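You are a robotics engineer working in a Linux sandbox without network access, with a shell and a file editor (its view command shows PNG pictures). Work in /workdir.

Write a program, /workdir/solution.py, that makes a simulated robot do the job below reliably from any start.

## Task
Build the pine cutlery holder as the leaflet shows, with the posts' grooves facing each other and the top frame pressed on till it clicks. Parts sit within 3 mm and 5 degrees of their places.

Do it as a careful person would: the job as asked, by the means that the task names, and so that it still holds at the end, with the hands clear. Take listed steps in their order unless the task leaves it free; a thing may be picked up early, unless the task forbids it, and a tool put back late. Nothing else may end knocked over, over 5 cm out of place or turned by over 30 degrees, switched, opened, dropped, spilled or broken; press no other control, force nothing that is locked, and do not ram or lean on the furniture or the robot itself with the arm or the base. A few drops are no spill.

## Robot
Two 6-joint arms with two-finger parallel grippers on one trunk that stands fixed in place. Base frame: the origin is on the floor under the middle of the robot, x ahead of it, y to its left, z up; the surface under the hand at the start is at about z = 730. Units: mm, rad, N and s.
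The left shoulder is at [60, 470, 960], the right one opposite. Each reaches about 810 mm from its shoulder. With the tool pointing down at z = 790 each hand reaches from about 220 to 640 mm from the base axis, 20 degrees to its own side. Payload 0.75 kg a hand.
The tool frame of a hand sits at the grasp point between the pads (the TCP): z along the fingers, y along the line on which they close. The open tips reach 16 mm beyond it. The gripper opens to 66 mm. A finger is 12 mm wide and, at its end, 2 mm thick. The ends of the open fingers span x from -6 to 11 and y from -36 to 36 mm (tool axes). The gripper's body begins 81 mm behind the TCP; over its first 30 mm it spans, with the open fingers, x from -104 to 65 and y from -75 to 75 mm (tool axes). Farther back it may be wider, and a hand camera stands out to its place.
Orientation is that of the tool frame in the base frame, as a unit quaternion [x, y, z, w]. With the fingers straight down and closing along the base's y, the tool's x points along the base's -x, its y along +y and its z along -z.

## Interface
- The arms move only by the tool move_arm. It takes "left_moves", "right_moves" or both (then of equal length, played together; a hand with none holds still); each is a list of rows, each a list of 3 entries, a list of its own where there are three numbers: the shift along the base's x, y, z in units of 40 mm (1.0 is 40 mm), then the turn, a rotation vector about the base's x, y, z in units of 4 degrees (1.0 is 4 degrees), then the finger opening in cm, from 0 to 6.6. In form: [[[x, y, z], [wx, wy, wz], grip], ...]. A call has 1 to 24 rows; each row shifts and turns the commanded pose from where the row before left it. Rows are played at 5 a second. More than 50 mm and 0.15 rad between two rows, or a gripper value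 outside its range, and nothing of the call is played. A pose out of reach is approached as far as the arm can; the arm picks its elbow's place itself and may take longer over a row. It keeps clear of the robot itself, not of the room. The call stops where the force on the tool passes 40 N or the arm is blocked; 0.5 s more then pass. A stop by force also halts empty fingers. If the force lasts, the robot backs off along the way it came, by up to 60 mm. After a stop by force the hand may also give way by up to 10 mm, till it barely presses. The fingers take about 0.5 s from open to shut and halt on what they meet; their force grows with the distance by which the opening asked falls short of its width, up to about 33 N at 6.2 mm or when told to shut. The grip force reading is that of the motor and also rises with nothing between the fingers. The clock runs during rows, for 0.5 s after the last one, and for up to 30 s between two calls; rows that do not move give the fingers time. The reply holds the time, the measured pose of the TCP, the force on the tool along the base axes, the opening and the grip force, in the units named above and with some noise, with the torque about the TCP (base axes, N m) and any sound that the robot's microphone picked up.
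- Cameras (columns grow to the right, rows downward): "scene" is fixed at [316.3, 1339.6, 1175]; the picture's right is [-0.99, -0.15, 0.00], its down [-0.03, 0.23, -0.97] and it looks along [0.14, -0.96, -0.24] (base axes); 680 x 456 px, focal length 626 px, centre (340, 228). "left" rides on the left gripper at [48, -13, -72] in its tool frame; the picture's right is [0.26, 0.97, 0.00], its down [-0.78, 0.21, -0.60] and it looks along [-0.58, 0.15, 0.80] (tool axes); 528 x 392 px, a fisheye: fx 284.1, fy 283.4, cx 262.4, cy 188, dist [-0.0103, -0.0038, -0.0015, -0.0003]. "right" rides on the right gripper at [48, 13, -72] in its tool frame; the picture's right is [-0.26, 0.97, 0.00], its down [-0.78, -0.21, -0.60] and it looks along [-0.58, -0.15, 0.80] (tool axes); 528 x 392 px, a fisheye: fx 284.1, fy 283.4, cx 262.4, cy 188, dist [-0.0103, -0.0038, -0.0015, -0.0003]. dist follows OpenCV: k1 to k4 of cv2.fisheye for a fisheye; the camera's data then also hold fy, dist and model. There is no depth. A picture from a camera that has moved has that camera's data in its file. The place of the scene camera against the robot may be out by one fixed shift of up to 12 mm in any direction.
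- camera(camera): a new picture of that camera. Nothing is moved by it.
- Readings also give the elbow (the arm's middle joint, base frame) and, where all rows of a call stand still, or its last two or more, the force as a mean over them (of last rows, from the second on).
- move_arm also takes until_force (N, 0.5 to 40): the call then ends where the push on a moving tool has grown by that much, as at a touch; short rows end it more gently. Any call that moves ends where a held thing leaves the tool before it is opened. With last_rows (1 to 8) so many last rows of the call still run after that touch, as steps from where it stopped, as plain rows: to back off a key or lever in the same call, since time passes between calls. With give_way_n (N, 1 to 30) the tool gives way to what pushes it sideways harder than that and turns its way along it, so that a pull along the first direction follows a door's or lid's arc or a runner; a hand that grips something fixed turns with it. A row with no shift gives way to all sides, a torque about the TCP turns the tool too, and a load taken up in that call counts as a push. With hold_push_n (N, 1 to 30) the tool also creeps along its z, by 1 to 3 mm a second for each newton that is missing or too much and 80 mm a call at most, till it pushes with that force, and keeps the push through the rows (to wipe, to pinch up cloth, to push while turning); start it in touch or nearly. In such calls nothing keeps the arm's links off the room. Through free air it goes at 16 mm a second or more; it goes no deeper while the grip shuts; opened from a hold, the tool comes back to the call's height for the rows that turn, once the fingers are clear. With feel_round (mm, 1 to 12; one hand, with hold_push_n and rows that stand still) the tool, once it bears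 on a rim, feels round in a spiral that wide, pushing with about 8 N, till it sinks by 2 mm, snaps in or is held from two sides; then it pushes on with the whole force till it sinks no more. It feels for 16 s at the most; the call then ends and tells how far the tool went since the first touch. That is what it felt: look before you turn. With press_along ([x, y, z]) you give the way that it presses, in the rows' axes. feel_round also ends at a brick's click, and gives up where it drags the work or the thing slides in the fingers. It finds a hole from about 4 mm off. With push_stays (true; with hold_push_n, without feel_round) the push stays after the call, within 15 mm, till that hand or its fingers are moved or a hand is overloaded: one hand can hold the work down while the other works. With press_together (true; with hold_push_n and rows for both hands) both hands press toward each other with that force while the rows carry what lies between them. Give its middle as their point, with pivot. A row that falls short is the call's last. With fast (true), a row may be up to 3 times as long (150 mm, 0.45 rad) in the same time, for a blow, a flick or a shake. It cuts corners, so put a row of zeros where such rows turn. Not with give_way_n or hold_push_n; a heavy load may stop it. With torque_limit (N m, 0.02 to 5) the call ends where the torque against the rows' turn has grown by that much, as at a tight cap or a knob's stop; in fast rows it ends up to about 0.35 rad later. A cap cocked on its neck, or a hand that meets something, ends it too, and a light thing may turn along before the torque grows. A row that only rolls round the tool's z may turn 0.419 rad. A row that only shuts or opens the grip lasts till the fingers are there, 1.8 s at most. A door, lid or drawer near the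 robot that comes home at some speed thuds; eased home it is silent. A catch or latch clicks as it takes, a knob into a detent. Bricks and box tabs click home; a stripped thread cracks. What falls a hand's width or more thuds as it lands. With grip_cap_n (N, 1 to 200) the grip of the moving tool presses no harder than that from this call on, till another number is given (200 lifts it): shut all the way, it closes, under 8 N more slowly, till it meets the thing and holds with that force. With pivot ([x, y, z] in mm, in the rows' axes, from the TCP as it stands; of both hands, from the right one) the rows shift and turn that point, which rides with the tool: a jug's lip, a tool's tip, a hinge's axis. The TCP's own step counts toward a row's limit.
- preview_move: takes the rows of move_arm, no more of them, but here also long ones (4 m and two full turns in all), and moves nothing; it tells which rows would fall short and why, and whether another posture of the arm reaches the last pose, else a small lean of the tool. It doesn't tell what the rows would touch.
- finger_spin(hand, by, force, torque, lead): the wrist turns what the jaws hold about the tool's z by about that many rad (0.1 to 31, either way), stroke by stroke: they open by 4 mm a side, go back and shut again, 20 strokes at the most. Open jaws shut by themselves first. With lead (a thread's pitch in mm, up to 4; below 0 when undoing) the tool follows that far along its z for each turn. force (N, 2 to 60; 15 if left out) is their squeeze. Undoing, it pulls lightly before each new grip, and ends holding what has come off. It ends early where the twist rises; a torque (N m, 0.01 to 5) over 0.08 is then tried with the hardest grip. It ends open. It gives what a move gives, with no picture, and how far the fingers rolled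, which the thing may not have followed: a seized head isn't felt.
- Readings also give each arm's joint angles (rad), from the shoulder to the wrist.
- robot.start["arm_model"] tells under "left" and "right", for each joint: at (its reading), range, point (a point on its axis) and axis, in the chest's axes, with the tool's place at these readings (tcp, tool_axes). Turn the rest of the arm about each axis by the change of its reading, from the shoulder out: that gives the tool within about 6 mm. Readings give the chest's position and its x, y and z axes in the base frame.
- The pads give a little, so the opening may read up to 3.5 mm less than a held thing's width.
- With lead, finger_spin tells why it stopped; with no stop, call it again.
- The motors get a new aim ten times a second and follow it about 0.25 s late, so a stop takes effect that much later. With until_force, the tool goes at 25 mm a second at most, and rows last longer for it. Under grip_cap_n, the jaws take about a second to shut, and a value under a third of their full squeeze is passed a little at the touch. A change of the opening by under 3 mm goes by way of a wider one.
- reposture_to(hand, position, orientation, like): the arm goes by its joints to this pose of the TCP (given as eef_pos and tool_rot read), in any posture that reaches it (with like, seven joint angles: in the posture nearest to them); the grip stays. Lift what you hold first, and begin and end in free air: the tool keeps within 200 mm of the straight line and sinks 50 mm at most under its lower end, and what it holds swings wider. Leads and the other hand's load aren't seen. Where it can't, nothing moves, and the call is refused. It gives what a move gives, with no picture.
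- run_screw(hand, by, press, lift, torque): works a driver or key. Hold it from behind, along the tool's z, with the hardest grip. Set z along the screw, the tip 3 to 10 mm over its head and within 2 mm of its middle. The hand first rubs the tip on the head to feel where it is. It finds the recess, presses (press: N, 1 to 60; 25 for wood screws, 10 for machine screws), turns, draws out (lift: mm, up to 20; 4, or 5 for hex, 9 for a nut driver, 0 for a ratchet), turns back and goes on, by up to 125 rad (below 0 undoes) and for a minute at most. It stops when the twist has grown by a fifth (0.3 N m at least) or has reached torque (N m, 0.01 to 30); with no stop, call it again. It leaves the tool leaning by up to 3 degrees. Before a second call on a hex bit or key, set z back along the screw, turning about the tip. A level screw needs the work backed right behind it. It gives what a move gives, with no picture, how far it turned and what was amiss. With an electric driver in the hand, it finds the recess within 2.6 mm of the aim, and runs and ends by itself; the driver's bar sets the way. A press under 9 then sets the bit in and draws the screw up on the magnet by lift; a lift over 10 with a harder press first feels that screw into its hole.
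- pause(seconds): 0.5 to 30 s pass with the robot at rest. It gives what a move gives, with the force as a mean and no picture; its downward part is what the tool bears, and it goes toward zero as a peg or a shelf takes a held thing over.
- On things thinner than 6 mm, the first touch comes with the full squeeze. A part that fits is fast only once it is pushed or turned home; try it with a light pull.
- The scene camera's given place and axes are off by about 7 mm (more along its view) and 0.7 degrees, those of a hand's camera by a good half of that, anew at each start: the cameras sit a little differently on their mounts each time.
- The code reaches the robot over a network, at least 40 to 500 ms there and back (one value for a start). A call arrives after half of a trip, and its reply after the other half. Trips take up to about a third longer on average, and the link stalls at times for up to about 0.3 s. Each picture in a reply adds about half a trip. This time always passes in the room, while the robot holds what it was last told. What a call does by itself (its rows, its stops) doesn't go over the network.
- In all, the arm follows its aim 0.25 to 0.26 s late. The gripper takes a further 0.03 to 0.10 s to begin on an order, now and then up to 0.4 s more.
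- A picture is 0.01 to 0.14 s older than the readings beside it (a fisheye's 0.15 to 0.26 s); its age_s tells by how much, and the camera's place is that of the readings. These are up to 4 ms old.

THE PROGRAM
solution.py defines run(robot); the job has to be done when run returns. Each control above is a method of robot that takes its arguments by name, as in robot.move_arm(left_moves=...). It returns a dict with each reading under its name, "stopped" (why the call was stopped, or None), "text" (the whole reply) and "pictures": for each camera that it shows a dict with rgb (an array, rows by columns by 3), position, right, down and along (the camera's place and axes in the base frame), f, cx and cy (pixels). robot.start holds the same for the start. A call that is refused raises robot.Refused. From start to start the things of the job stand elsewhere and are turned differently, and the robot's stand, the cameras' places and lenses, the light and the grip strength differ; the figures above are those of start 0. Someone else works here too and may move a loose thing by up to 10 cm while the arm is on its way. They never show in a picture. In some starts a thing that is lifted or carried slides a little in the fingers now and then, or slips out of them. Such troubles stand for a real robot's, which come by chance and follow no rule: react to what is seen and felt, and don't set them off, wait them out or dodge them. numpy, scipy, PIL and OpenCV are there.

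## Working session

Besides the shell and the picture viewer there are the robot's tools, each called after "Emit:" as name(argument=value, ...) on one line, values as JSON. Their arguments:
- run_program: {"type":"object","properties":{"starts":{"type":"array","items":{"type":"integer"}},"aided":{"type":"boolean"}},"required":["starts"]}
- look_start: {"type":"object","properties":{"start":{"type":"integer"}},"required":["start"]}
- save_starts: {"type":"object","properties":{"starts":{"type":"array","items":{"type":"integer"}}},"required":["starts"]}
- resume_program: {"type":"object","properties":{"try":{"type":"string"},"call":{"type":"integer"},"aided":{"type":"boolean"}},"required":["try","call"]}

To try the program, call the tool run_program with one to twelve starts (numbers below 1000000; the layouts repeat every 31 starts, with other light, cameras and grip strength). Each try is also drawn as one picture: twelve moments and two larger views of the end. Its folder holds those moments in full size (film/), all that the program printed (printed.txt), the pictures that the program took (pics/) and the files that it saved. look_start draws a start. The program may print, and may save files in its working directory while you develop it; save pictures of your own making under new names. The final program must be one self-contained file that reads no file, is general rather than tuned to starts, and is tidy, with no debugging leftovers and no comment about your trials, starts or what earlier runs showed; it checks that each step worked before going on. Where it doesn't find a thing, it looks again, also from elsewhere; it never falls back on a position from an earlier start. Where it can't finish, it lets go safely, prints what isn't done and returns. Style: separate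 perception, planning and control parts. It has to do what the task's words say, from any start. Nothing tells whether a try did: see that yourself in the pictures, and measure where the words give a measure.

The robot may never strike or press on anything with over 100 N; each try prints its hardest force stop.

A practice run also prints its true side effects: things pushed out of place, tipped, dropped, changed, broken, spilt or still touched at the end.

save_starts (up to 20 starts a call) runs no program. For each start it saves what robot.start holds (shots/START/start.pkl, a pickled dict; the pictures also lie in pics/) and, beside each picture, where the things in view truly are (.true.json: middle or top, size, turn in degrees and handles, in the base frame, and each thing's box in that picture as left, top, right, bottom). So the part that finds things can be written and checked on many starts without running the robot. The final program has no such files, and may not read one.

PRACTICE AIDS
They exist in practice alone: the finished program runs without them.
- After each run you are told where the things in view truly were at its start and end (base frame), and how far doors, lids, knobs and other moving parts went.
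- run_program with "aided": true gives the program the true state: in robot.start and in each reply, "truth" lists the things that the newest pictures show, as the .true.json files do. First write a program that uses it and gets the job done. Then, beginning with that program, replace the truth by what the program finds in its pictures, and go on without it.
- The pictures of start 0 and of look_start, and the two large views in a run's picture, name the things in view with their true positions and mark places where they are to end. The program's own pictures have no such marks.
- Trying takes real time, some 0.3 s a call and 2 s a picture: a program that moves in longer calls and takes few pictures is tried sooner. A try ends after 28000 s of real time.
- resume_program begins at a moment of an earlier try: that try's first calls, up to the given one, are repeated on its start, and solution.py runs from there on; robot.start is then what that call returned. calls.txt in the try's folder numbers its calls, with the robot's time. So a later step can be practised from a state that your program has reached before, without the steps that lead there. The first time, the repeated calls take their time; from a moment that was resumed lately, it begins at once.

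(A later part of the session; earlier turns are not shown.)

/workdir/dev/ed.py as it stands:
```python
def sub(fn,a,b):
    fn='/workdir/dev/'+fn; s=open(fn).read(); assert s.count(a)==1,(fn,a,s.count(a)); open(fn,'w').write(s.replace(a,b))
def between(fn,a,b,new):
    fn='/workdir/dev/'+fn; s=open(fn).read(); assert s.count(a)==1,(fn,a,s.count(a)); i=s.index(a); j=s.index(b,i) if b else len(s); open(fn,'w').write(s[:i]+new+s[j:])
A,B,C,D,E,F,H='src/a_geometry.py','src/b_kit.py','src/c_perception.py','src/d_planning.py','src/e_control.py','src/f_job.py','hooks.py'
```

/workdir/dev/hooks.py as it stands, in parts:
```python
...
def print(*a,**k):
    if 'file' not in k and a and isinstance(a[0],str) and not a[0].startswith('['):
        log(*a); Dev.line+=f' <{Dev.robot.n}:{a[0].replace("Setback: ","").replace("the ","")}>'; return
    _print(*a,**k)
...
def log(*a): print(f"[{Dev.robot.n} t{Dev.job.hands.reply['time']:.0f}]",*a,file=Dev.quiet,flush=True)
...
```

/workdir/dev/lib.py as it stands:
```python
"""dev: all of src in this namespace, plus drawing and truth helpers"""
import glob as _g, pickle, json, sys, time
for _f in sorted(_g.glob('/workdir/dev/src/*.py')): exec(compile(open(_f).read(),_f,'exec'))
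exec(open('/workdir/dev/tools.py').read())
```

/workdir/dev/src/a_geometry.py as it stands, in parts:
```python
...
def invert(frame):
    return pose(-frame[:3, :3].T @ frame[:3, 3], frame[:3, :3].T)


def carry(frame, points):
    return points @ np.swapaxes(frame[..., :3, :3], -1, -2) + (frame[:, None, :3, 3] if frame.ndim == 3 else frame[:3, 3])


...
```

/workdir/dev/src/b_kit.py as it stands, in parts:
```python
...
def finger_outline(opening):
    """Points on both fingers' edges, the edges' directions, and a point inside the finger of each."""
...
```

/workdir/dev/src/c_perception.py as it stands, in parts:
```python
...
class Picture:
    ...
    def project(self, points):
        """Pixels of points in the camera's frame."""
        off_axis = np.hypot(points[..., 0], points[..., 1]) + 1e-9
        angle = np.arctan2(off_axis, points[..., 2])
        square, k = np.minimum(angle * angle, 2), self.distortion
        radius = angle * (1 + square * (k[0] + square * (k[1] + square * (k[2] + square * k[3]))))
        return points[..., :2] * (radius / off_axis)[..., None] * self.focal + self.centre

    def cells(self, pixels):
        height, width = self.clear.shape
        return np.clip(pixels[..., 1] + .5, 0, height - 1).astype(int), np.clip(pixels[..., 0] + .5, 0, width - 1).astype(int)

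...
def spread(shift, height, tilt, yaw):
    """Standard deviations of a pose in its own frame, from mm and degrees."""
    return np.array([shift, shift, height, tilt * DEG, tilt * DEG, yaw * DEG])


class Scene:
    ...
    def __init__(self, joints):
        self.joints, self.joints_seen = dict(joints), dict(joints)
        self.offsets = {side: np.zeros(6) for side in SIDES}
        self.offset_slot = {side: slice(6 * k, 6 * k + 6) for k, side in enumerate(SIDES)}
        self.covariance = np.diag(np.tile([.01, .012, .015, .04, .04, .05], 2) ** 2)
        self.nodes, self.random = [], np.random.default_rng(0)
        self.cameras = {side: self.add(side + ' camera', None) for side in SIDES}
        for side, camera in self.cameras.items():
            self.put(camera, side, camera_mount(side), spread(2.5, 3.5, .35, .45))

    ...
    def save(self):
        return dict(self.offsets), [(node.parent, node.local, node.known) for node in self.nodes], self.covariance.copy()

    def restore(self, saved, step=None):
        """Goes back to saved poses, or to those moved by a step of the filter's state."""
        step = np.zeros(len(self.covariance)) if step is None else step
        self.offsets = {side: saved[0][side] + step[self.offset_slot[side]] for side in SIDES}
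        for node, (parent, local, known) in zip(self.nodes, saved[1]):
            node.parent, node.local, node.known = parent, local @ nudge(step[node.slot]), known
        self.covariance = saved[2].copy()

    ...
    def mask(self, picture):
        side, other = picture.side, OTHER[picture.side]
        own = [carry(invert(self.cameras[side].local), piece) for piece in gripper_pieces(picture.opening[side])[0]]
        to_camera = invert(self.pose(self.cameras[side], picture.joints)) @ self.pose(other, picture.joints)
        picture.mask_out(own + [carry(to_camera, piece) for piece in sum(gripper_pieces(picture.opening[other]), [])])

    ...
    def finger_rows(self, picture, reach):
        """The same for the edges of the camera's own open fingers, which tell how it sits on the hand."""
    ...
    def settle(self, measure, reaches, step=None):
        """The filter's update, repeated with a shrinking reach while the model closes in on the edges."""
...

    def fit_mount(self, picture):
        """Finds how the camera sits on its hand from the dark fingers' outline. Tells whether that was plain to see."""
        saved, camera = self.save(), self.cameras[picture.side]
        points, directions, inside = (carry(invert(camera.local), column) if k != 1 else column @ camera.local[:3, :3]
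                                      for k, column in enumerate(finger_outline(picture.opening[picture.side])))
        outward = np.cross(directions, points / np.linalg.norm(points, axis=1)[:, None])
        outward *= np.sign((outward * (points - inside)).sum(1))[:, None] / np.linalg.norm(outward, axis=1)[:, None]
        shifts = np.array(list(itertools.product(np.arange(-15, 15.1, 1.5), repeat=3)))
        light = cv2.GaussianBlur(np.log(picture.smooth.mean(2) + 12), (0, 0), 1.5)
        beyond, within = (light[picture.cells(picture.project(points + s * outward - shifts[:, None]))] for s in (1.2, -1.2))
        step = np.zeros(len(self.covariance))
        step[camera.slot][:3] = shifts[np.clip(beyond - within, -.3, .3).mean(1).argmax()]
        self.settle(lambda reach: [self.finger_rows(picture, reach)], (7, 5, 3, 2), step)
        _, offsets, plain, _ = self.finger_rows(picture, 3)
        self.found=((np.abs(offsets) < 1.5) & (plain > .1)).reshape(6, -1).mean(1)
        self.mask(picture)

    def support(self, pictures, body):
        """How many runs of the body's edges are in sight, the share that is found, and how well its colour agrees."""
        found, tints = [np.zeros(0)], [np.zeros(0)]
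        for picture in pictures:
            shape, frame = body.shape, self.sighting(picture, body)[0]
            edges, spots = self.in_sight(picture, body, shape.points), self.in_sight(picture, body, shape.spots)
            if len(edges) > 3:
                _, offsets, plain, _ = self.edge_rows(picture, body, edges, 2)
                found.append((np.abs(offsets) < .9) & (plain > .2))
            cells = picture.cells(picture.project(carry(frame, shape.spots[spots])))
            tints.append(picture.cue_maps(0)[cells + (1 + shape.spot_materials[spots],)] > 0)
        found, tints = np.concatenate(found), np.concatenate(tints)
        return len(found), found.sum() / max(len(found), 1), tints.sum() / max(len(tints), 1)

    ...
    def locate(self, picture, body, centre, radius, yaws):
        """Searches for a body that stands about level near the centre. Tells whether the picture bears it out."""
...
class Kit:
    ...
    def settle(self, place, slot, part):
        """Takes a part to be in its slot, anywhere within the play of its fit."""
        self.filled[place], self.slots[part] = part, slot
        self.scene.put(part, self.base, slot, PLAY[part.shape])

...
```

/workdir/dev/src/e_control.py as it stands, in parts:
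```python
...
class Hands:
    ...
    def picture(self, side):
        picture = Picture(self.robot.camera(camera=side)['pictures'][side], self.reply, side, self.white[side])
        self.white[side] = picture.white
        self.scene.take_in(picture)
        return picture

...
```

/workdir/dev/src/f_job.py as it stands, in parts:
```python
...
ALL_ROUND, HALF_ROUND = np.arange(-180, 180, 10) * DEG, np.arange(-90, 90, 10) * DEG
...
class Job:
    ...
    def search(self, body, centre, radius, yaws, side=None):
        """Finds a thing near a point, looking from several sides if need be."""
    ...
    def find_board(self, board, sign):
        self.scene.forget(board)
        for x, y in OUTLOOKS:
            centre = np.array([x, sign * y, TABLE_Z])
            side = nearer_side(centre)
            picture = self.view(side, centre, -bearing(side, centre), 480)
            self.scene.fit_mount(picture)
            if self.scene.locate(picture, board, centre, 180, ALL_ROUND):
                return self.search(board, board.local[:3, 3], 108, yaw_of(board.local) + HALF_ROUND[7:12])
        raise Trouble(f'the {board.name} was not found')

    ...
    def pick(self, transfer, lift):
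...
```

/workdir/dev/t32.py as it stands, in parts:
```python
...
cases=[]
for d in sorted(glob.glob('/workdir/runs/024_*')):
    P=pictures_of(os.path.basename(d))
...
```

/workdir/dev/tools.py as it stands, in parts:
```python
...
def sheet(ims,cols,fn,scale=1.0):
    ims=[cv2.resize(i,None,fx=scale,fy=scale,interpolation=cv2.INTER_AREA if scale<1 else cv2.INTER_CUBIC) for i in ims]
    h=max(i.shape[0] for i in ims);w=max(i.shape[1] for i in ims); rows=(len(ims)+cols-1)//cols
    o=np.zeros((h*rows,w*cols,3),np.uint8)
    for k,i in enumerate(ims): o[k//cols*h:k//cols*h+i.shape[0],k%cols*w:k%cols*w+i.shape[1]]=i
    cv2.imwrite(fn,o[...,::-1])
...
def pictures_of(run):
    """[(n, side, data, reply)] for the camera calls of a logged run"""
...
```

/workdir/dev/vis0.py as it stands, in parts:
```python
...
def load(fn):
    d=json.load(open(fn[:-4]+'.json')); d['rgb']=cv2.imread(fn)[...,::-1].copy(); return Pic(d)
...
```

View /workdir/view/a.png

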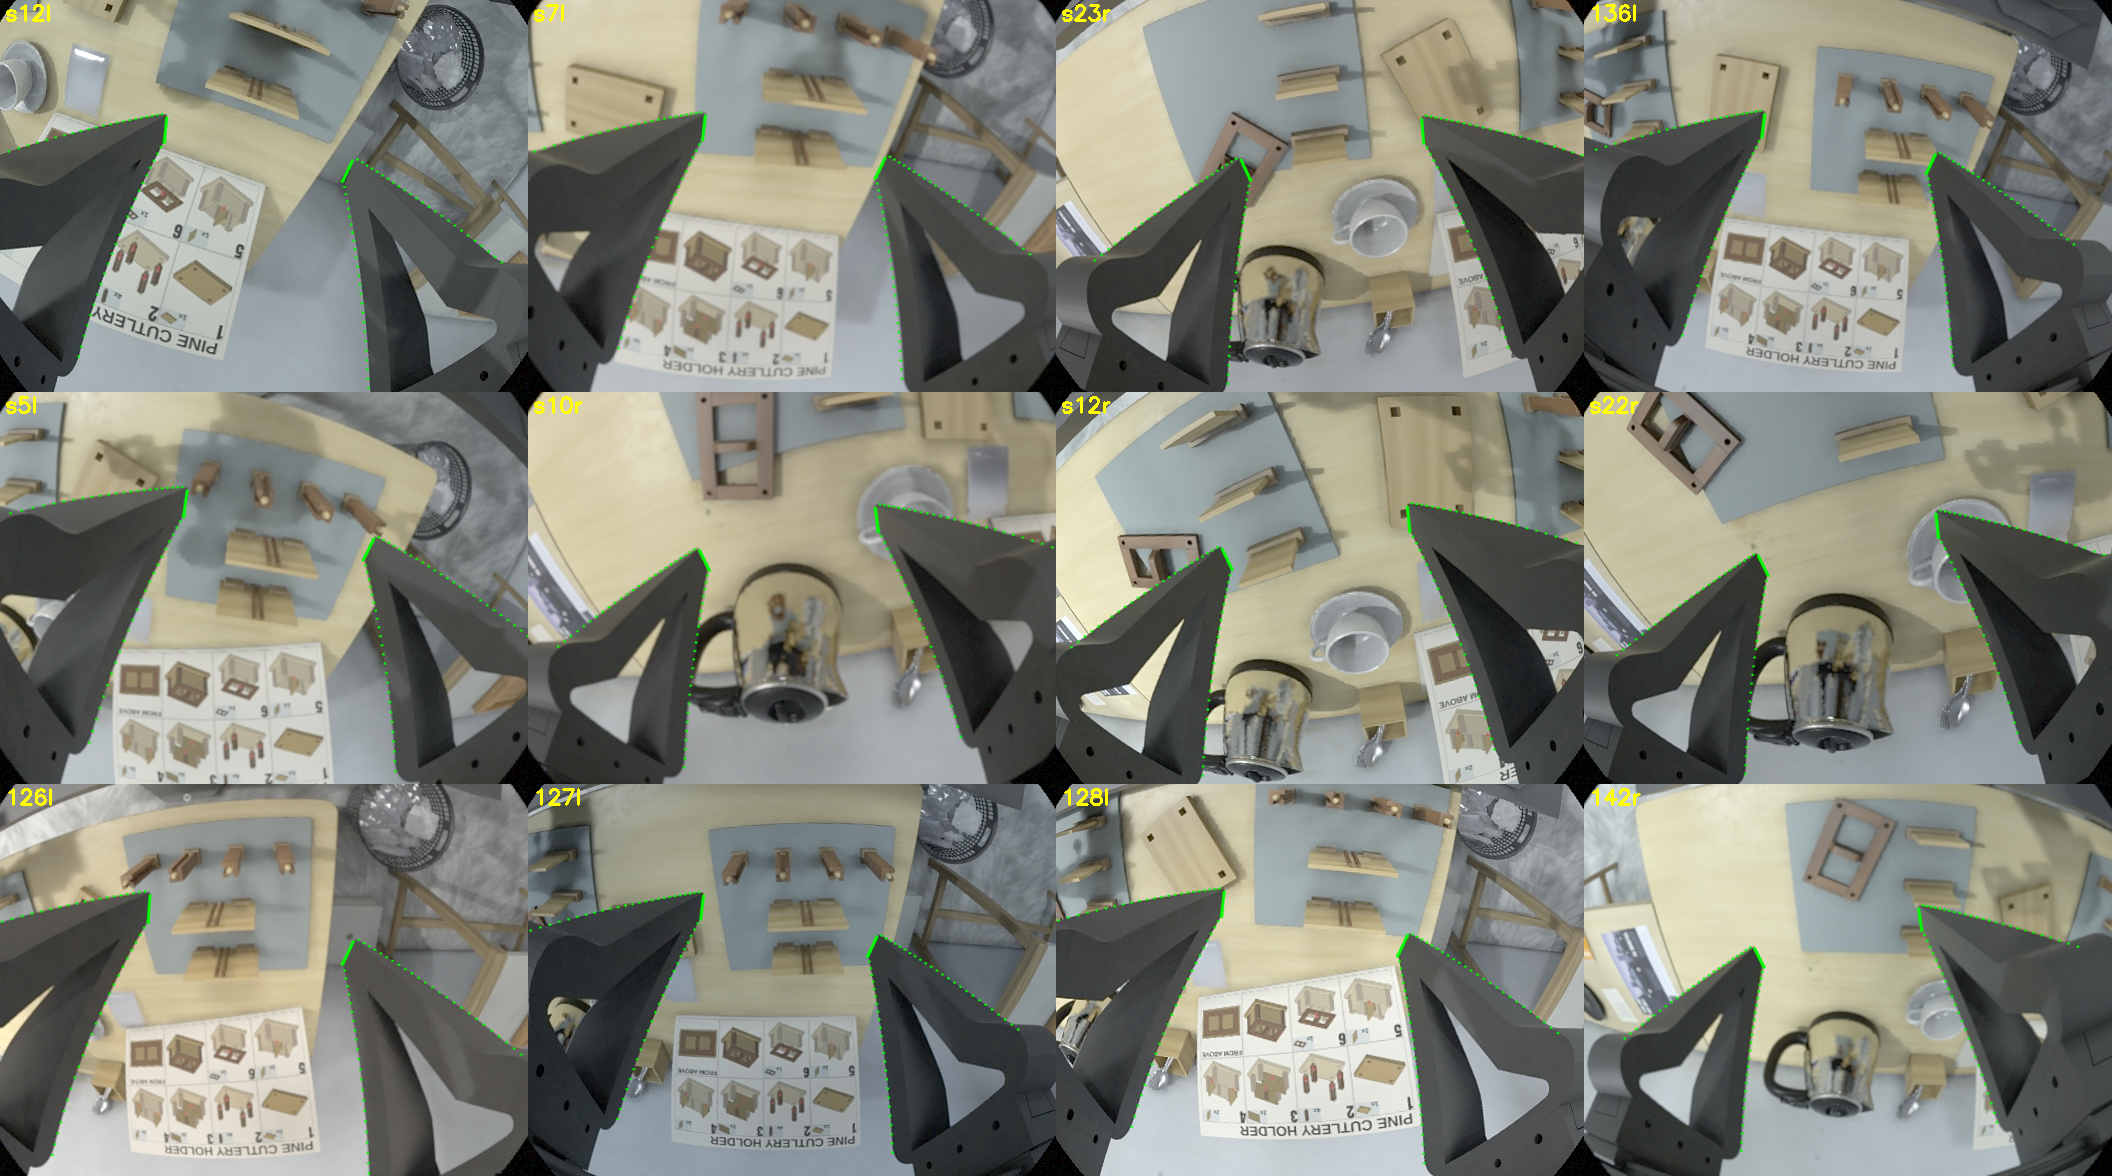

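```bash
cd /workdir/dev; python - <<'EOF'
from ed import *
between(C,'''    def fit_mount(self, picture):''','''    def support(self''','''    def fit_mount(self, picture):
        """Finds how the camera sits on its hand from the dark fingers' outline. Tells whether that was plain to see."""
        saved, camera = self.save(), self.cameras[picture.side]
        points, directions, inside = finger_outline(picture.opening[picture.side])
        outward = np.cross(directions, points - camera.local[:3, 3])
        outward *= (np.sign((outward * (points - inside)).sum(1)) / np.linalg.norm(outward, axis=1))[:, None]
        shifts = np.array(list(itertools.product(np.arange(-18, 18.1, 1.5), repeat=3)))
        light = cv2.GaussianBlur(np.log(picture.smooth.mean(2) + 12), (0, 0), 1.5)
        beyond, within = (light[picture.cells(picture.project(carry(invert(camera.local), points + s * outward) - shifts[:, None]))]
                          for s in (1.2, -1.2))
        step = np.zeros(len(self.covariance))
        step[camera.slot][:3] = shifts[np.clip(beyond - within, -.3, .3).mean(1).argmax()]
        self.settle(lambda reach: [self.finger_rows(picture, reach)], (7, 5, 3, 2), step)
        _, offsets, plain, _ = self.finger_rows(picture, 3)
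        found = ((np.abs(offsets) < 1.5) & (plain > .1)).mean() > .7
        if not found:
            self.restore(saved)
        self.mask(picture)
        return found

''')
sub(C,'spread(2.5, 3.5, .35, .45)','spread(3, 4.5, .35, .45)')
sub(F,'''            self.scene.fit_mount(picture)
            if self.scene.locate(picture, board, centre, 180, ALL_ROUND):''','''            if self.scene.fit_mount(picture) and self.scene.locate(picture, board, centre, 180, ALL_ROUND):''')
EOF
cd ..; cat runs/024_start136/printed.txt | cut -c1-1200;  grep -n -B6 -A3 "Setback" runs/024_start136/detail.txt | head -70 | cut -c1-190
```

```text
[512 t1047]  <23:corner post is not where it was.> <40:corner post is not where it was.> <57:corner post is not where it was.> <74:corner post is not where it was.> <91:corner post is not where it was.> <108:corner post is not where it was.> <125:corner post is not where it was.> <142:corner post is not where it was.> <159:corner post is not where it was.> <176:corner post is not where it was.> <193:corner post is not where it was.> cl0:4 cl0:1 cl0:3 cl0:1 wl0:3 wl0:2 [Sl0w] <464:end panel is not where it was.> !stopped in row 3 (right hand): the force on the to <489:right arm's move ended early: stopped in row 3 (right hand): force on tool passed its limit at 40 N (readings are from after stop); commanded pose is now measured one.> <510:end panel is not where it was.> | cpu 101s
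3-[11 t21] locate top frame True 411.01 -295.49 737.29 2.07 0.40 72.08 top frame:215/0.85/0.82
4-[15 t32] locate post board True 416.28 342.56 730.01 0.01 0.02 -94.64 post board:72/0.90/0.99
5-[18 t38] locate post board True 396.54 346.45 729.95 0.05 0.06 -94.17 post board:78/0.85/0.94
6-[21 t45] locate base True 359.75 83.75 729.87 0.01 0.06 -12.82 base:143/0.77/0.99
7-[21 t45] == corner post left part 4 lean 0 at [-0. -2. 86.] slot [ 62. -37.] cost 0.1
8-[23 t50] look pick ov0 post board:27/0.89/0.96
9:[23 t50] Setback: the corner post is not where it was.
10-[27 t59] locate post board True 387.96 338.45 729.80 -0.13 -0.00 -92.75 post board:79/0.87/0.92
11-[31 t69] locate panel board True 358.80 -212.15 729.74 -0.07 0.04 -85.33 panel board:78/0.77/0.92
12-[34 t75] locate top frame True 413.99 -314.76 737.77 0.97 1.33 70.99 top frame:220/0.85/0.78
13-[38 t86] locate base True 349.90 71.22 729.77 0.02 0.07 -12.99 base:143/0.87/0.98
14-[38 t86] == corner post left part 4 lean 5 at [-0. -2. 86.] slot [ 62. -37.] cost 0.1
15-[40 t91] look pick ov1 post board:25/0.84/0.96
16:[40 t91] Setback: the corner post is not where it was.
17-[44 t100] locate post board True 384.51 331.79 730.17 -0.23 0.02 -93.97 post board:79/0.86/0.92
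18-[48 t110] locate panel board True 360.94 -216.84 729.52 -0.10 0.01 -85.03 panel board:79/0.76/0.93
19-[51 t115] locate top frame True 415.45 -318.84 737.66 0.52 1.42 70.99 top frame:221/0.87/0.82
20-[55 t126] locate base True 343.37 68.28 729.89 -0.00 0.07 -13.93 base:143/0.90/0.96
21-[55 t126] == corner post left part 4 lean 5 at [-0. -2. 86.] slot [ 62. -37.] cost 0.1
22-[57 t132] look pick ov1 post board:25/0.92/0.95
23:[57 t132] Setback: the corner post is not where it was.
24-[61 t140] locate post board True 383.07 328.80 730.31 -0.20 -0.01 -94.32 post board:79/0.89/0.93
25-[65 t150] locate panel board True 361.77 -218.04 729.23 -0.08 0.01 -84.85 panel board:80/0.74/0.94
26-[68 t156] locate top frame True 415.42 -319.89 738.27 0.78 1.58 71.17 top frame:233/0.86/0.82
27-[72 t167] locate base True 336.02 67.20 729.86 0.03 0.06 -15.44 base:143/0.86/0.99
28-[72 t167] == corner post left part 4 lean 0 at [-0. -2. 86.] slot [ 62. -37.] cost 0.1
29-[74 t172] look pick ov1 post board:27/0.67/0.97
30:[74 t172] Setback: the corner post is not where it was.
31-[78 t180] locate post board True 377.64 327.45 730.23 -0.26 0.01 -94.90 post board:78/0.87/0.92
32-[82 t191] locate panel board True 359.97 -219.03 729.07 -0.10 0.02 -84.47 panel board:79/0.73/0.93
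33-[85 t196] locate top frame True 414.70 -321.09 737.97 0.47 2.11 71.50 top frame:225/0.86/0.83
34-[89 t207] locate base True 336.11 68.50 730.20 -0.00 0.05 -15.96 base:143/0.90/0.98
35-[89 t207] == corner post left part 4 lean 0 at [-0. -2. 86.] slot [ 62. -37.] cost 0.1
36-[91 t213] look pick ov2 post board:27/0.26/0.93
37:[91 t213] Setback: the corner post is not where it was.
38-[95 t221] locate post board True 378.64 326.25 730.38 -0.17 0.04 -95.25 post board:79/0.87/0.96
39-[99 t232] locate panel board True 360.89 -220.36 728.82 -0.09 0.01 -84.36 panel board:80/0.72/0.94
40-[102 t237] locate top frame True 415.61 -322.07 738.25 0.74 1.92 71.69 top frame:234/0.87/0.80
41-[106 t248] locate base True 337.97 65.75 730.27 0.02 0.05 -16.20 base:143/0.87/0.98
42-[106 t248] == corner post left part 4 lean 5 at [-0. -2. 86.] slot [ 62. -37.] cost 0.1
43-[108 t254] look pick ov2 post board:26/0.12/0.88
44:[108 t254] Setback: the corner post is not where it was.
45-[112 t262] locate post board True 380.54 323.19 730.65 -0.10 -0.03 -95.62 post board:79/0.84/0.96
46-[116 t273] locate panel board True 363.34 -221.18 728.50 -0.07 -0.02 -84.38 panel board:81/0.74/0.94
47-[119 t278] locate top frame True 417.20 -322.96 738.33 0.80 2.25 71.55 top frame:234/0.87/0.78
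48-[123 t289] locate base True 339.98 66.04 730.58 0.00 0.02 -16.30 base:143/0.88/0.98
49-[123 t289] == corner post left part 4 lean 5 at [-0. -2. 86.] slot [ 62. -37.] cost 0.1
50-[125 t295] look pick ov3 post board:26/0.38/0.89
51:[125 t295] Setback: the corner post is not where it was.
52-[129 t303] locate post board True 380.61 324.32 730.87 -0.05 0.02 -95.35 post board:79/0.82/0.96
53-[133 t314] locate panel board True 364.40 -219.69 728.19 -0.08 -0.02 -84.28 panel board:80/0.74/0.94
54-[136 t319] locate top frame True 417.32 -322.19 739.08 0.16 2.40 71.71 top frame:234/0.88/0.77
55-[140 t330] locate base True 337.36 66.10 730.75 0.02 0.05 -15.88 base:143/0.89/0.99
56-[140 t330] == corner post left part 4 lean 5 at [-0. -2. 86.] slot [ 62. -37.] cost 0.1
57-[142 t336] look pick ov3 post board:25/0.92/0.95
58:[142 t336] Setback: the corner post is not where it was.
59-[146 t344] locate post board True 378.25 323.50 730.79 -0.05 0.02 -95.34 post board:79/0.84/0.93
60-[150 t355] locate panel board True 363.55 -219.94 727.87 -0.08 -0.02 -84.10 panel board:80/0.76/0.93
61-[153 t360] locate top frame True 417.10 -322.27 738.70 0.24 1.95 71.68 top frame:234/0.86/0.78
62-[157 t371] locate base True 337.56 66.14 730.87 0.04 0.04 -15.83 base:143/0.90/0.98
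63-[157 t371] == corner post left part 4 lean 5 at [-0. -2. 86.] slot [ 62. -37.] cost 0.1
64-[159 t377] look pick ov3 post board:25/0.84/0.95
65:[159 t377] Setback: the corner post is not where it was.
66-[163 t385] locate post board True 378.58 323.45 730.70 -0.00 0.00 -95.17 post board:79/0.82/0.93
67-[167 t395] locate panel board True 363.62 -220.06 727.84 -0.08 -0.01 -84.21 panel board:80/0.74/0.96
68-[170 t401] locate top frame True 417.18 -322.30 738.77 0.34 2.15 71.83 top frame:234/0.87/0.79
69-[174 t412] locate base True 336.98 65.46 731.00 0.02 0.04 -15.70 base:143/0.91/0.98
70-[174 t412] == corner post left part 4 lean 5 at [-0. -2. 86.] slot [ 62. -37.] cost 0.1
71-[176 t417] look pick ov4 post board:25/0.88/0.95
72:[176 t417] Setback: the corner post is not where it was.
```

```bash
cd /workdir; cat > dev/pick.py <<'EOF'
"""python dev/pick.py run n1 n2 ... [-c cols] [-s scale] [-r]: overlays (or raw pictures with -r) of these calls -> view/a.png"""
import sys,re,glob,cv2,numpy as np,pickle
sys.path.insert(0,'/workdir/dev')
from lib import *
a=sys.argv[1:]; opt=lambda k,d:(lambda i:(a.pop(i),float(a.pop(i)))[1])(a.index(k)) if k in a else d
cols=int(opt('-c',3)); sc=opt('-s',1.25); raw='-r' in a and not a.remove('-r')
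ims=[]
for x in a:
    if '_' in x:
        run=glob.glob('/workdir/runs/'+x.replace('_','_start'))[0]; P=pictures_of(run.split('/')[-1]); ns=[p[0]+0 for p in P]
        try: idx=pickle.load(open(run+'/ovidx.pkl','rb'))
        except Exception: idx=None
        continue
    n=int(x); k=min(range(len(P)),key=lambda k:abs(ns[k]+1-n))
    if raw: im=(255*(P[k][2]['rgb']/255.)**.6).astype(np.uint8); cv2.putText(im,str(n),(4,14),0,.5,(255,255,0),1)
    else:
        if idx: k=max(i for i,m in enumerate(idx) if m==n)
        s=cv2.imread(f'{run}/ov{k//12:02d}.jpg')[...,::-1]; r,c=divmod(k%12,4); im=s[r*392:r*392+392,c*528:c*528+528].copy()
    ims.append(im)
sheet(ims,min(cols,len(ims)),'/workdir/view/a.png',sc)
EOF
python dev/pick.py 024_136 23 40 91 125 464 510
```

```text
(no output)
```

View /workdir/view/a.png

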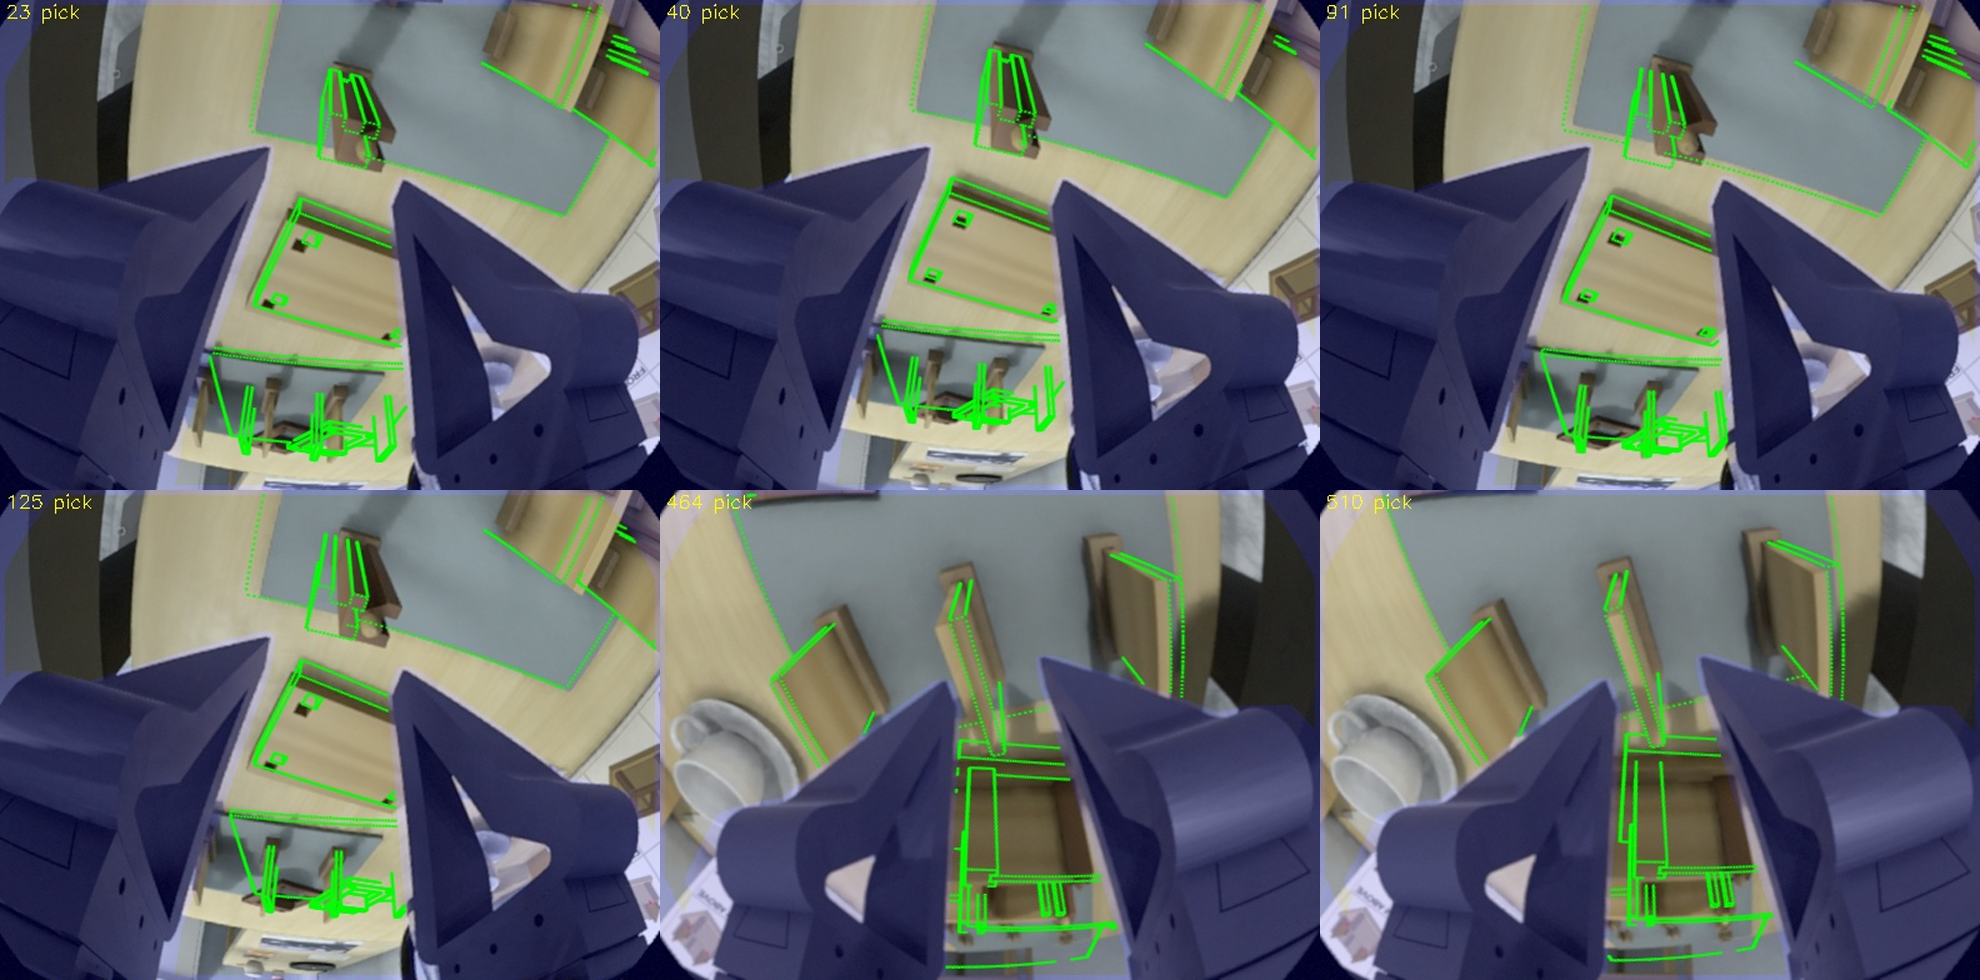

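```bash
cd /workdir; python - <<'EOF'
import glob,re,numpy as np
for d in sorted(glob.glob('runs/024_*')):
    first=False; out=[]
    for l in open(d+'/detail.txt'):
        m=re.search(r'== \w+ ?\w* (left|right) ',l)
        if m: first=True; side=m.group(1)[0]
        m=re.search(r'carry_over .*seen (\S+) (\S+) (\S+) (\S+) (\S+) (\S+) \| read (\S+) (\S+) (\S+)',l)
        if m and first:
            v=np.array(m.groups(),float); first=False; e=v[:3]-v[6:]
            out.append(f'{side}{np.hypot(*e[:2]):.0f}/{e[2]:+.0f}/{np.linalg.norm(v[3:6]):.1f}')
    print(d[-3:],' '.join(out))
EOF
sed -n 1,200p dev/an3.py | head -60
```

```text
126 l10/+8/1.1 l10/+7/1.3 l3/+5/0.8 r2/-3/1.7 l13/+5/1.2 l6/-4/1.4
127 l1/-0/0.5 l1/-0/0.2 l1/-0/0.7 l1/-1/0.8 l1/-1/0.6 l0/-1/1.0 r4/+1/0.7 r3/+2/1.0 r2/+1/2.3 r1/+1/0.9 r1/+0/0.7 r1/+1/0.4
128 l1/+2/0.8 l1/+0/0.4 l0/+1/1.1 l1/+2/1.0 l2/-3/1.2 l5/-2/2.3 l1/+1/1.0 r3/-2/0.2 r1/-3/1.0 r2/-0/1.5 r3/+0/0.5
133 l2/+1/0.9 l1/+0/0.4 l0/-1/0.2 l2/-1/0.2 l2/-0/0.1 l8/-4/5.6 r6/+0/0.8 r2/-0/1.4 r1/+1/0.7 r1/-3/0.7
134 l3/+3/1.2 r19/+1/3.7 r21/-3/5.3
135 l5/-2/1.6 l1/+1/0.5 l1/-3/0.8 l0/+1/0.3 l1/+0/0.3 l2/-1/1.4 r2/-2/3.1 r2/+0/1.1 r2/-0/1.7 r3/-11/5.5
136 l2/-5/0.4 l2/+0/0.5 l4/-3/0.4 l2/-0/0.4 l3/+1/1.0 l3/-0/0.7
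139 l2/+0/0.3 l1/-0/0.8 l1/-0/0.3 l2/+1/0.9 l3/-0/0.4 l1/-2/1.3 r2/+1/0.6 r2/+1/0.2 r1/+1/0.8 r0/+2/0.4
142 l1/+1/0.3 l2/-1/0.6 l1/-1/0.9 l1/-2/0.5 l3/+0/1.3 l1/-1/1.1 r2/-0/0.5 r5/-1/2.1 r3/+6/2.4 r5/+5/0.5 r3/+3/0.7 r3/+2/0.2 r10/+0/7.9 r4/+1/1.0 r7/+0/4.4 r3/+2/1.2
146 l2/+1/0.5 l1/+1/0.4 l1/+0/0.5 r3/+1/0.7 l5/+1/1.5 r3/+1/0.6 r3/+1/1.5 r1/-1/0.7 r2/+1/2.5 r1/-0/0.3 r4/+1/2.9 r4/+0/1.8 r4/+2/3.3 l2/+1/0.7 r4/-0/0.5 r2/+1/1.1 r3/+1/2.0 r1/+3/0.3
150 l3/+0/0.7 l4/-1/1.2 l3/-1/0.9 l2/+0/0.7 l6/+3/3.5 l3/+1/1.1 l1/-1/1.1 l6/-0/3.0 l8/+0/3.3 l3/-0/2.2 l1/+0/0.2 l1/-0/0.3 l2/+0/0.2 l4/-1/0.9 l2/+0/0.6 l1/-2/1.0
153 l2/+0/1.0 l1/-0/0.3 l2/-1/1.3 l2/-1/0.7 l1/-2/1.0 l1/+0/0.8 r3/-1/0.7 r3/-1/0.4 r3/-1/2.0 r2/-0/0.4
import sys; sys.path.insert(0,'dev')
from kin import *
import pickle
np.set_printoptions(suppress=True,linewidth=200,precision=1)
log=pickle.load(open('runs/008_start0/log.pkl','rb'))
for k,(tag,s,T,o) in enumerate(log):
    if s=='right' and tag=='id':
        M=read_T(o,s); print(M[:3,3]-T[:3,3],np.degrees(logr(M[:3,:3]@T[:3,:3].T)),(ik(s,M)-ik(s,T))*1e3,np.sign(ik(s,T)-ik(s,log[k-1][2])).astype(int),o[s+'_contact_force'],o['time'])
```

```bash
cd /workdir; cat runs/024_start142/printed.txt | cut -c1-900; awk -F'[][ ]' '$2>=395 && $2<=560' runs/024_start142/detail.txt | grep -v "locate\|  dab" | cut -c1-190 | head -60
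```

```text
[938 t1621]  Pl10 cl0:8 cl0:4 cl10:3 cl0:3 wl0:4 wl5:7b2 er-5:5 er-10:4 <415:divider is not where it was.> <434:divider is not where it was.> <453:divider is not where it was.> <472:divider is not where it was.> <491:divider is not where it was.> <510:divider is not where it was.> <568:divider stuck on its way down.> <614:divider stuck on its way down.> <659:divider stuck on its way down.> <726:divider stuck on its way down.> <782:divider stuck on its way down.> <830:divider stuck on its way down.> <878:divider stuck on its way down.> <935:divider stuck on its way down.> | cpu 179s
[396 t584]   push_home dz -14.0 h 67.1 seen 0.61 -0.45 66.56 -0.57 -0.92 0.36 | read 1.4 -0.3 66.4 | held -0.93 0.55 -2.79 0.55 -0.22 0.24 | F [3. 4. 2.] 0.91 0.62
[398 t587]   push_home dz -20.0 h 49.5 seen 0.78 -0.38 48.68 -0.68 -1.52 -0.18 | read 0.6 0.2 49.1 | held -1.01 0.57 -2.73 0.56 0.15 0.25 | F [3. 3. 2.] 0.95 0.61
[400 t590]   push_home dz -20.0 h 32.5 seen 0.36 -0.39 31.66 -0.79 -1.53 -0.57 | read 1.2 -0.0 32.1 | held -0.97 0.57 -2.73 0.58 -0.02 0.28 | F [2. 2. 3.] 1.00 0.60
[402 t593]   push_home dz -20.0 h 12.8 seen 0.46 -0.64 12.00 -0.93 -1.47 -0.73 | read 0.0 -0.5 12.7 | held -0.95 0.56 -2.81 0.56 -0.15 0.31 | F [1. 2. 2.] 0.88 0.61
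[404 t596]   push_home dz -16.3 h 1.2 seen 2.23 -1.30 0.34 -1.04 -1.67 -0.51 | read 3.0 -1.9 0.5 | held -0.72 0.55 -2.74 0.64 -0.49 0.29 | F [2. 4. 8.] 0.56 0.55
[406 t598]   push_home dz -4.7 h 1.6 seen 2.72 -1.63 0.54 -1.26 -1.96 -0.31 | read 3.2 -1.8 0.1 | held -0.62 0.53 -2.71 0.66 -0.56 0.27 | F [ 3.  0. 12.] 0.19 0.52
[410 t604] look release ov13 base:30/0.50/0.92
[410 t604] fitted end panel dabs 4 blocked 0 final 0.38 -0.01 -0.23 0.18 0.05 0.36 part 7:25/0.88/0.95
[410 t604] == divider right part 9 lean 0 at [ 9.  0. 78.] slot [0. 0.] cost 0.1
[415 t616] look pick ov13 panel board:29/0.93/0.99
[415 t616] Setback: the divider is not where it was.
[431 t654] == divider right part 9 lean 5 at [ 8.  0. 78.] slot [0. 0.] cost 0.2
[434 t666] look pick ov14 panel board:32/0.91/0.98
[434 t666] Setback: the divider is not where it was.
[450 t703] == divider right part 9 lean 5 at [ 8.  0. 78.] slot [0. 0.] cost 0.2
[453 t716] look pick ov14 panel board:32/0.91/0.98
[453 t716] Setback: the divider is not where it was.
[469 t753] == divider right part 9 lean 5 at [ 8.  0. 78.] slot [0. 0.] cost 0.2
[472 t766] look pick ov15 panel board:32/0.97/1.00
[472 t766] Setback: the divider is not where it was.
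[488 t803] == divider right part 9 lean 5 at [ 8.  0. 78.] slot [0. 0.] cost 0.2
[491 t816] look pick ov15 panel board:33/0.97/0.98
[491 t816] Setback: the divider is not where it was.
[507 t853] == divider right part 9 lean 5 at [ 8.  0. 78.] slot [0. 0.] cost 0.2
[510 t866] look pick ov15 panel board:32/0.91/0.99
[510 t866] Setback: the divider is not where it was.
[526 t903] == divider right part 9 lean 5 at [ 8.  0. 78.] slot [0. 0.] cost 0.2
[529 t916] look pick ov16 panel board:33/0.91/0.98
[531 t919] look pick ov16 panel board:20/0.60/1.00
[533 t921] look pick ov16 panel board:20/0.70/1.00
[534 t923] shut 4.7 33.1
[536 t925] look pick ov16 part 9:30/0.70/0.98
[538 t930]   carry_over  h 122.2 seen -1.97 2.94 121.53 0.66 1.30 1.94 | read 0.6 0.8 115.7 | held -4.48 0.60 0.46 0.76 -1.78 0.51 | F [-2. -4. -1.] 0.80 0.71
[540 t934]   carry_over  h 94.3 seen 0.19 0.65 94.15 -0.10 -0.32 0.71 | read 0.2 0.5 94.3 | held -4.59 0.64 0.67 0.77 -1.74 0.34 | F [-2. -5. -1.] 0.80 0.75
[542 t937]   enter  h 94.6 seen -1.29 1.84 94.39 0.41 0.32 -0.27 | read -1.5 1.8 94.2 | held -4.62 0.65 0.72 0.78 -1.73 0.27 | F [1. 1. 3.] 0.83 0.76
[545 t942]   lower dz -9.0 h 84.1 seen -0.63 -0.42 83.86 0.35 0.36 0.29 | read -0.7 -0.3 83.9 | held -4.64 0.69 0.63 0.79 -1.96 0.19 | F [2. 2. 3.] 0.83 0.76
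[547 t943]   lower dz -4.1 h 80.1 seen -0.42 -0.48 79.92 0.31 0.34 0.34 | read -0.6 -0.9 80.0 | held -4.64 0.69 0.64 0.79 -1.95 0.16 | F [2. 1. 2.] 0.83 0.77
[550 t948]   lower dz -9.0 h 83.8 seen -0.47 -0.47 83.56 0.23 0.50 0.02 | read -0.1 -0.1 83.5 | held -4.64 0.69 0.59 0.80 -2.01 0.16 | F [-1.  0.  2.] 0.83 0.77
[552 t950]   lower dz -3.8 h 80.0 seen -0.61 -0.33 79.80 0.32 0.39 0.15 | read -0.8 -0.3 79.8 | held -4.62 0.69 0.56 0.81 -1.96 0.15 | F [1. 1. 2.] 0.79 0.77
[554 t951]   lower dz -2.0 h 77.5 seen -0.24 -0.48 77.33 0.32 0.31 0.04 | read -0.4 -0.6 77.3 | held -4.62 0.69 0.54 0.82 -1.85 0.14 | F [2. 2. 3.] 0.82 0.79
[556 t952]   lower dz -2.0 h 73.8 seen 0.24 -0.63 73.69 0.15 0.19 0.09 | read -0.1 -0.8 73.9 | held -4.62 0.68 0.54 0.82 -1.80 0.15 | F [-1. -3.  1.] 0.88 0.79
[558 t954]   push_home dz -8.0 h 67.1 seen -0.21 -0.33 66.92 0.20 0.36 0.06 | read -0.3 -0.6 66.7 | held -4.64 0.67 0.54 0.83 -1.78 0.17 | F [2. 2. 2.] 0.81 0.78
[560 t957]   push_home dz -14.0 h 53.7 seen -0.95 -0.10 53.48 0.29 0.41 0.24 | read -1.2 -0.0 53.7 | held -4.70 0.65 0.58 0.83 -1.73 0.18 | F [1. 2. 4.] 0.81 0.79
```

```bash
cd /workdir; cat runs/024_start146/printed.txt | cut -c1-900; grep -B12 "Setback" runs/024_start146/detail.txt | grep -v "locate\|  dab" | cut -c1-190 | head -42
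```

```text
[1074 t1906]  Pr0 cl5:2 cl5:2 cl0:2 cr10:7 wl0:11 [Sr0w] <282:wide panel stuck on its way down.> <341:wide panel stuck on its way down.> <441:wide panel stuck on its way down.> <459:base is not where it should be.> <520:wide panel stuck on its way down.> <581:wide panel stuck on its way down.> <637:wide panel stuck on its way down.> <699:wide panel stuck on its way down.> <783:wide panel stuck on its way down.> wr0:4 wl5:3 er0:7 er-5:5 dr-5:5 !snap tr-5:2 | cpu 161s
[256 t438] == slide (331,-27,5) -> (319,-59,-67)
[262 t455] look pick ov8 base:52/0.75/0.96
[264 t459] look pick ov8 base:45/0.82/0.94
[266 t461] look pick ov8 base:41/0.44/0.95
[268 t464] look pick ov8 base:45/0.53/0.96
[269 t466] shut 4.7 28.4
[271 t468] look pick ov8 part 5:19/0.74/1.00
[274 t478]   slide_base  h 6.7 seen -1.10 1.97 5.39 0.65 1.38 -1.24 | read -0.3 1.4 3.5 | held -1.04 -0.30 0.72 1.23 -0.30 -0.07 | F [-0. -2. -0.] 0.37 0.71
[276 t481]   slide_base  h 3.4 seen -1.91 -0.41 2.13 -0.54 1.30 0.19 | read -1.1 0.5 1.5 | held -0.79 -0.16 0.71 0.71 -1.21 -0.13 | F [ 6.  9. -1.] 0.65 0.76
[278 t483]   slide_base  h 4.1 seen -2.49 -0.12 3.16 -0.25 0.98 0.30 | read -1.9 -0.2 3.0 | held -0.67 -0.15 0.80 0.47 -1.84 -0.24 | F [ 5.  6. -1.] 0.71 0.80
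[280 t486]   push_home dz -7.6 h 4.3 seen -2.78 0.19 2.20 0.16 2.21 0.23 | read -1.2 -1.5 1.5 | held -0.56 -0.26 0.88 1.29 -3.41 -0.25 | F [4. 5. 3.] 0.60 0.73
[282 t488]   push_home dz -4.0 h 4.7 seen -3.09 0.23 2.32 0.00 2.48 0.07 | read -2.5 -0.5 2.0 | held -0.60 -0.26 0.89 1.43 -3.74 -0.23 | F [3. 4. 7.] 0.50 0.73
[282 t488] Setback: the wide panel stuck on its way down.
--
[321 t579]   lower dz -9.0 h 90.8 seen 0.64 -0.23 90.73 -0.41 0.04 0.05 | read 0.9 0.4 90.5 | held 0.48 0.29 -1.08 0.63 -1.40 0.15 | F [2. 2. 2.] 0.78 0.76
[323 t580]   lower dz -2.0 h 88.9 seen 0.56 -0.25 88.81 -0.45 0.09 0.10 | read 0.5 -0.3 88.7 | held 0.49 0.29 -1.06 0.63 -1.47 0.14 | F [2. 2. 2.] 0.82 0.75
[325 t582]   lower dz -2.0 h 87.1 seen 0.33 -0.15 86.92 -0.50 0.22 0.02 | read 0.7 -0.5 87.0 | held 0.49 0.29 -1.05 0.63 -1.53 0.14 | F [0. 2. 2.] 0.76 0.76
[327 t584]   lower dz -2.0 h 84.8 seen 0.03 0.32 84.59 -0.51 0.26 0.01 | read 0.1 0.4 84.5 | held 0.50 0.28 -1.01 0.63 -1.60 0.14 | F [1. 2. 3.] 0.74 0.75
[329 t586]   lower dz -2.0 h 83.4 seen 0.13 -0.26 83.16 -0.44 0.21 0.11 | read 0.4 -0.1 83.2 | held 0.49 0.29 -1.02 0.63 -1.64 0.14 | F [0. 2. 2.] 0.72 0.76
[331 t588]   push_home dz -8.0 h 75.6 seen -0.16 0.33 75.22 -0.47 0.40 -0.05 | read -0.3 0.4 75.2 | held 0.48 0.28 -0.98 0.64 -1.76 0.15 | F [1. 2. 3.] 0.71 0.77
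[333 t590]   push_home dz -14.0 h 60.8 seen -0.50 0.36 60.25 -0.44 0.60 -0.35 | read -0.1 0.4 60.3 | held 0.47 0.28 -0.89 0.63 -1.99 0.16 | F [2. 2. 2.] 0.74 0.79
[335 t593]   push_home dz -20.0 h 41.4 seen -0.85 -0.07 41.02 -0.39 0.44 -0.16 | read 0.5 0.3 40.8 | held 0.38 0.26 -0.80 0.64 -2.03 0.16 | F [1. 2. 2.] 0.71 0.76
[337 t596]   push_home dz -20.0 h 21.3 seen -2.13 -0.15 20.87 -0.43 0.49 -0.97 | read -1.4 0.2 21.2 | held 0.40 0.26 -0.74 0.62 -2.12 0.16 | F [2. 3. 3.] 0.67 0.58
[339 t599]   push_home dz -20.0 h 3.1 seen -1.56 -0.48 2.52 -0.27 0.64 -0.26 | read -1.9 -0.8 2.8 | held 0.29 0.27 -0.69 0.60 -2.12 0.18 | F [ 0. -1.  5.] 0.74 0.77
[341 t601]   push_home dz -6.6 h 3.3 seen -3.53 -1.29 1.81 -0.58 1.54 -0.74 | read -1.1 -2.5 2.1 | held -0.33 0.38 0.15 0.72 -3.26 0.33 | F [ 3.  1. 14.] 0.62 0.66
[341 t601] Setback: the wide panel stuck on its way down.
--
[419 t754]   lower dz -9.0 h 91.6 seen -0.30 -0.14 91.32 -0.18 0.30 -0.31 | read -0.9 -0.1 91.3 | held 0.40 0.29 -1.17 0.58 -2.73 0.23 | F [1. 1. 2.] 0.74 0.75
[421 t756]   lower dz -2.0 h 89.3 seen -0.21 -0.29 89.04 -0.21 0.30 0.08 | read 0.3 -0.7 89.1 | held 0.39 0.29 -1.18 0.58 -2.86 0.23 | F [1. 1. 2.] 0.72 0.76
[423 t758]   lower dz -2.0 h 88.2 seen -0.26 -0.32 87.67 -0.22 0.56 0.07 | read -0.5 -0.2 87.4 | held 0.38 0.28 -1.19 0.58 -3.00 0.22 | F [1. 1. 2.] 0.72 0.78
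[425 t760]   lower dz -2.0 h 86.5 seen -0.43 -0.24 85.91 -0.21 0.65 0.03 | read -0.5 -0.1 85.9 | held 0.37 0.28 -1.19 0.59 -3.10 0.22 | F [0. 1. 3.] 0.72 0.77
[427 t762]   lower dz -2.0 h 84.9 seen -0.71 -0.15 84.17 -0.22 0.75 -0.08 | read -0.4 -0.1 84.1 | held 0.37 0.28 -1.17 0.59 -3.21 0.21 | F [1. 2. 3.] 0.70 0.78
[429 t763]   lower dz -2.0 h 83.0 seen -0.88 0.04 82.22 -0.24 0.81 -0.08 | read -0.9 -0.0 82.1 | held 0.37 0.28 -1.15 0.59 -3.28 0.20 | F [1. 2. 3.] 0.70 0.77
[431 t765]   push_home dz -8.0 h 73.9 seen -1.50 0.45 72.96 -0.13 0.98 -0.36 | read -1.0 0.6 73.3 | held 0.36 0.28 -1.12 0.60 -3.44 0.19 | F [1. 2. 2.] 0.70 0.78
[433 t768]   push_home dz -14.0 h 60.6 seen -0.52 -0.46 59.70 -0.11 0.89 0.06 | read -0.4 -0.2 59.6 | held 0.36 0.27 -1.10 0.60 -3.46 0.17 | F [1. 1. 3.] 0.71 0.79
[435 t771]   push_home dz -20.0 h 39.9 seen -0.73 -0.16 39.01 -0.09 0.95 0.05 | read -0.2 0.1 39.2 | held 0.27 0.27 -0.97 0.61 -3.60 0.17 | F [0. 2. 3.] 0.70 0.78
[437 t773]   push_home dz -20.0 h 20.1 seen -0.93 -0.39 18.75 0.13 1.39 -0.02 | read -0.2 -0.2 18.9 | held 0.37 0.27 -0.82 0.59 -4.02 0.17 | F [ 0. -1.  1.] 0.69 0.76
[439 t776]   push_home dz -20.0 h 5.8 seen -1.70 -0.03 3.69 0.23 2.20 -0.08 | read -0.7 -0.9 3.6 | held 0.49 0.25 -0.59 0.86 -5.03 0.23 | F [2. 1. 9.] 0.74 0.78
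[441 t779]   push_home dz -9.3 h 5.5 seen -2.93 -1.43 2.95 0.25 2.61 -1.17 | read -1.4 -3.5 3.1 | held 0.04 0.73 -0.16 1.50 -5.68 0.30 | F [ 1. -1. 18.] 0.56 0.67
[441 t779] Setback: the wide panel stuck on its way down.
[455 t818] == wide panel right part 5 lean 0 at [25.  0. 78.] slot [ 0. 37.] cost 0.1
[459 t827] Setback: the base is not where it should be.
```

```bash
cd /workdir; python dev/pick.py 024_146 419 437 441 -r 419 437 441 -s 1.3; cp view/a.png view/b.png; python dev/pick.py 024_146 419 437 441 024_142 415 434 568 -s 1.3;  awk -F'[][ ]' '$2>=560 && $2<=570' runs/024_start142/detail.txt | cut -c1-190
```

```text
[560 t957]   push_home dz -14.0 h 53.7 seen -0.95 -0.10 53.48 0.29 0.41 0.24 | read -1.2 -0.0 53.7 | held -4.70 0.65 0.58 0.83 -1.73 0.18 | F [1. 2. 4.] 0.81 0.79
[562 t959]   push_home dz -20.0 h 34.4 seen -1.36 -0.35 34.10 0.33 0.52 0.37 | read -1.2 -0.3 34.2 | held -4.82 0.63 0.65 0.82 -1.81 0.20 | F [1. 2. 2.] 0.75 0.77
[564 t962]   push_home dz -20.0 h 15.3 seen 0.86 -0.48 15.02 0.33 0.53 0.58 | read 0.7 -0.4 14.7 | held -4.95 0.60 0.61 0.88 -1.81 0.24 | F [ 1. -0.  1.] 0.31 0.83
[566 t964]   push_home dz -18.8 h 4.4 seen 0.39 0.66 3.86 0.61 0.91 0.33 | read -0.3 0.9 3.6 | held -4.95 0.60 0.61 0.88 -1.81 0.24 | F [ 2.  0. 13.] 0.00 0.80
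[568 t966]   push_home dz -7.9 h 4.5 seen -0.35 2.18 3.85 1.01 1.21 0.83 | read -0.9 2.3 3.9 | held -4.95 0.60 0.61 0.88 -1.81 0.24 | F [ 2. -2. 20.] 0.00 0.79
[568 t966] Setback: the divider stuck on its way down.
```

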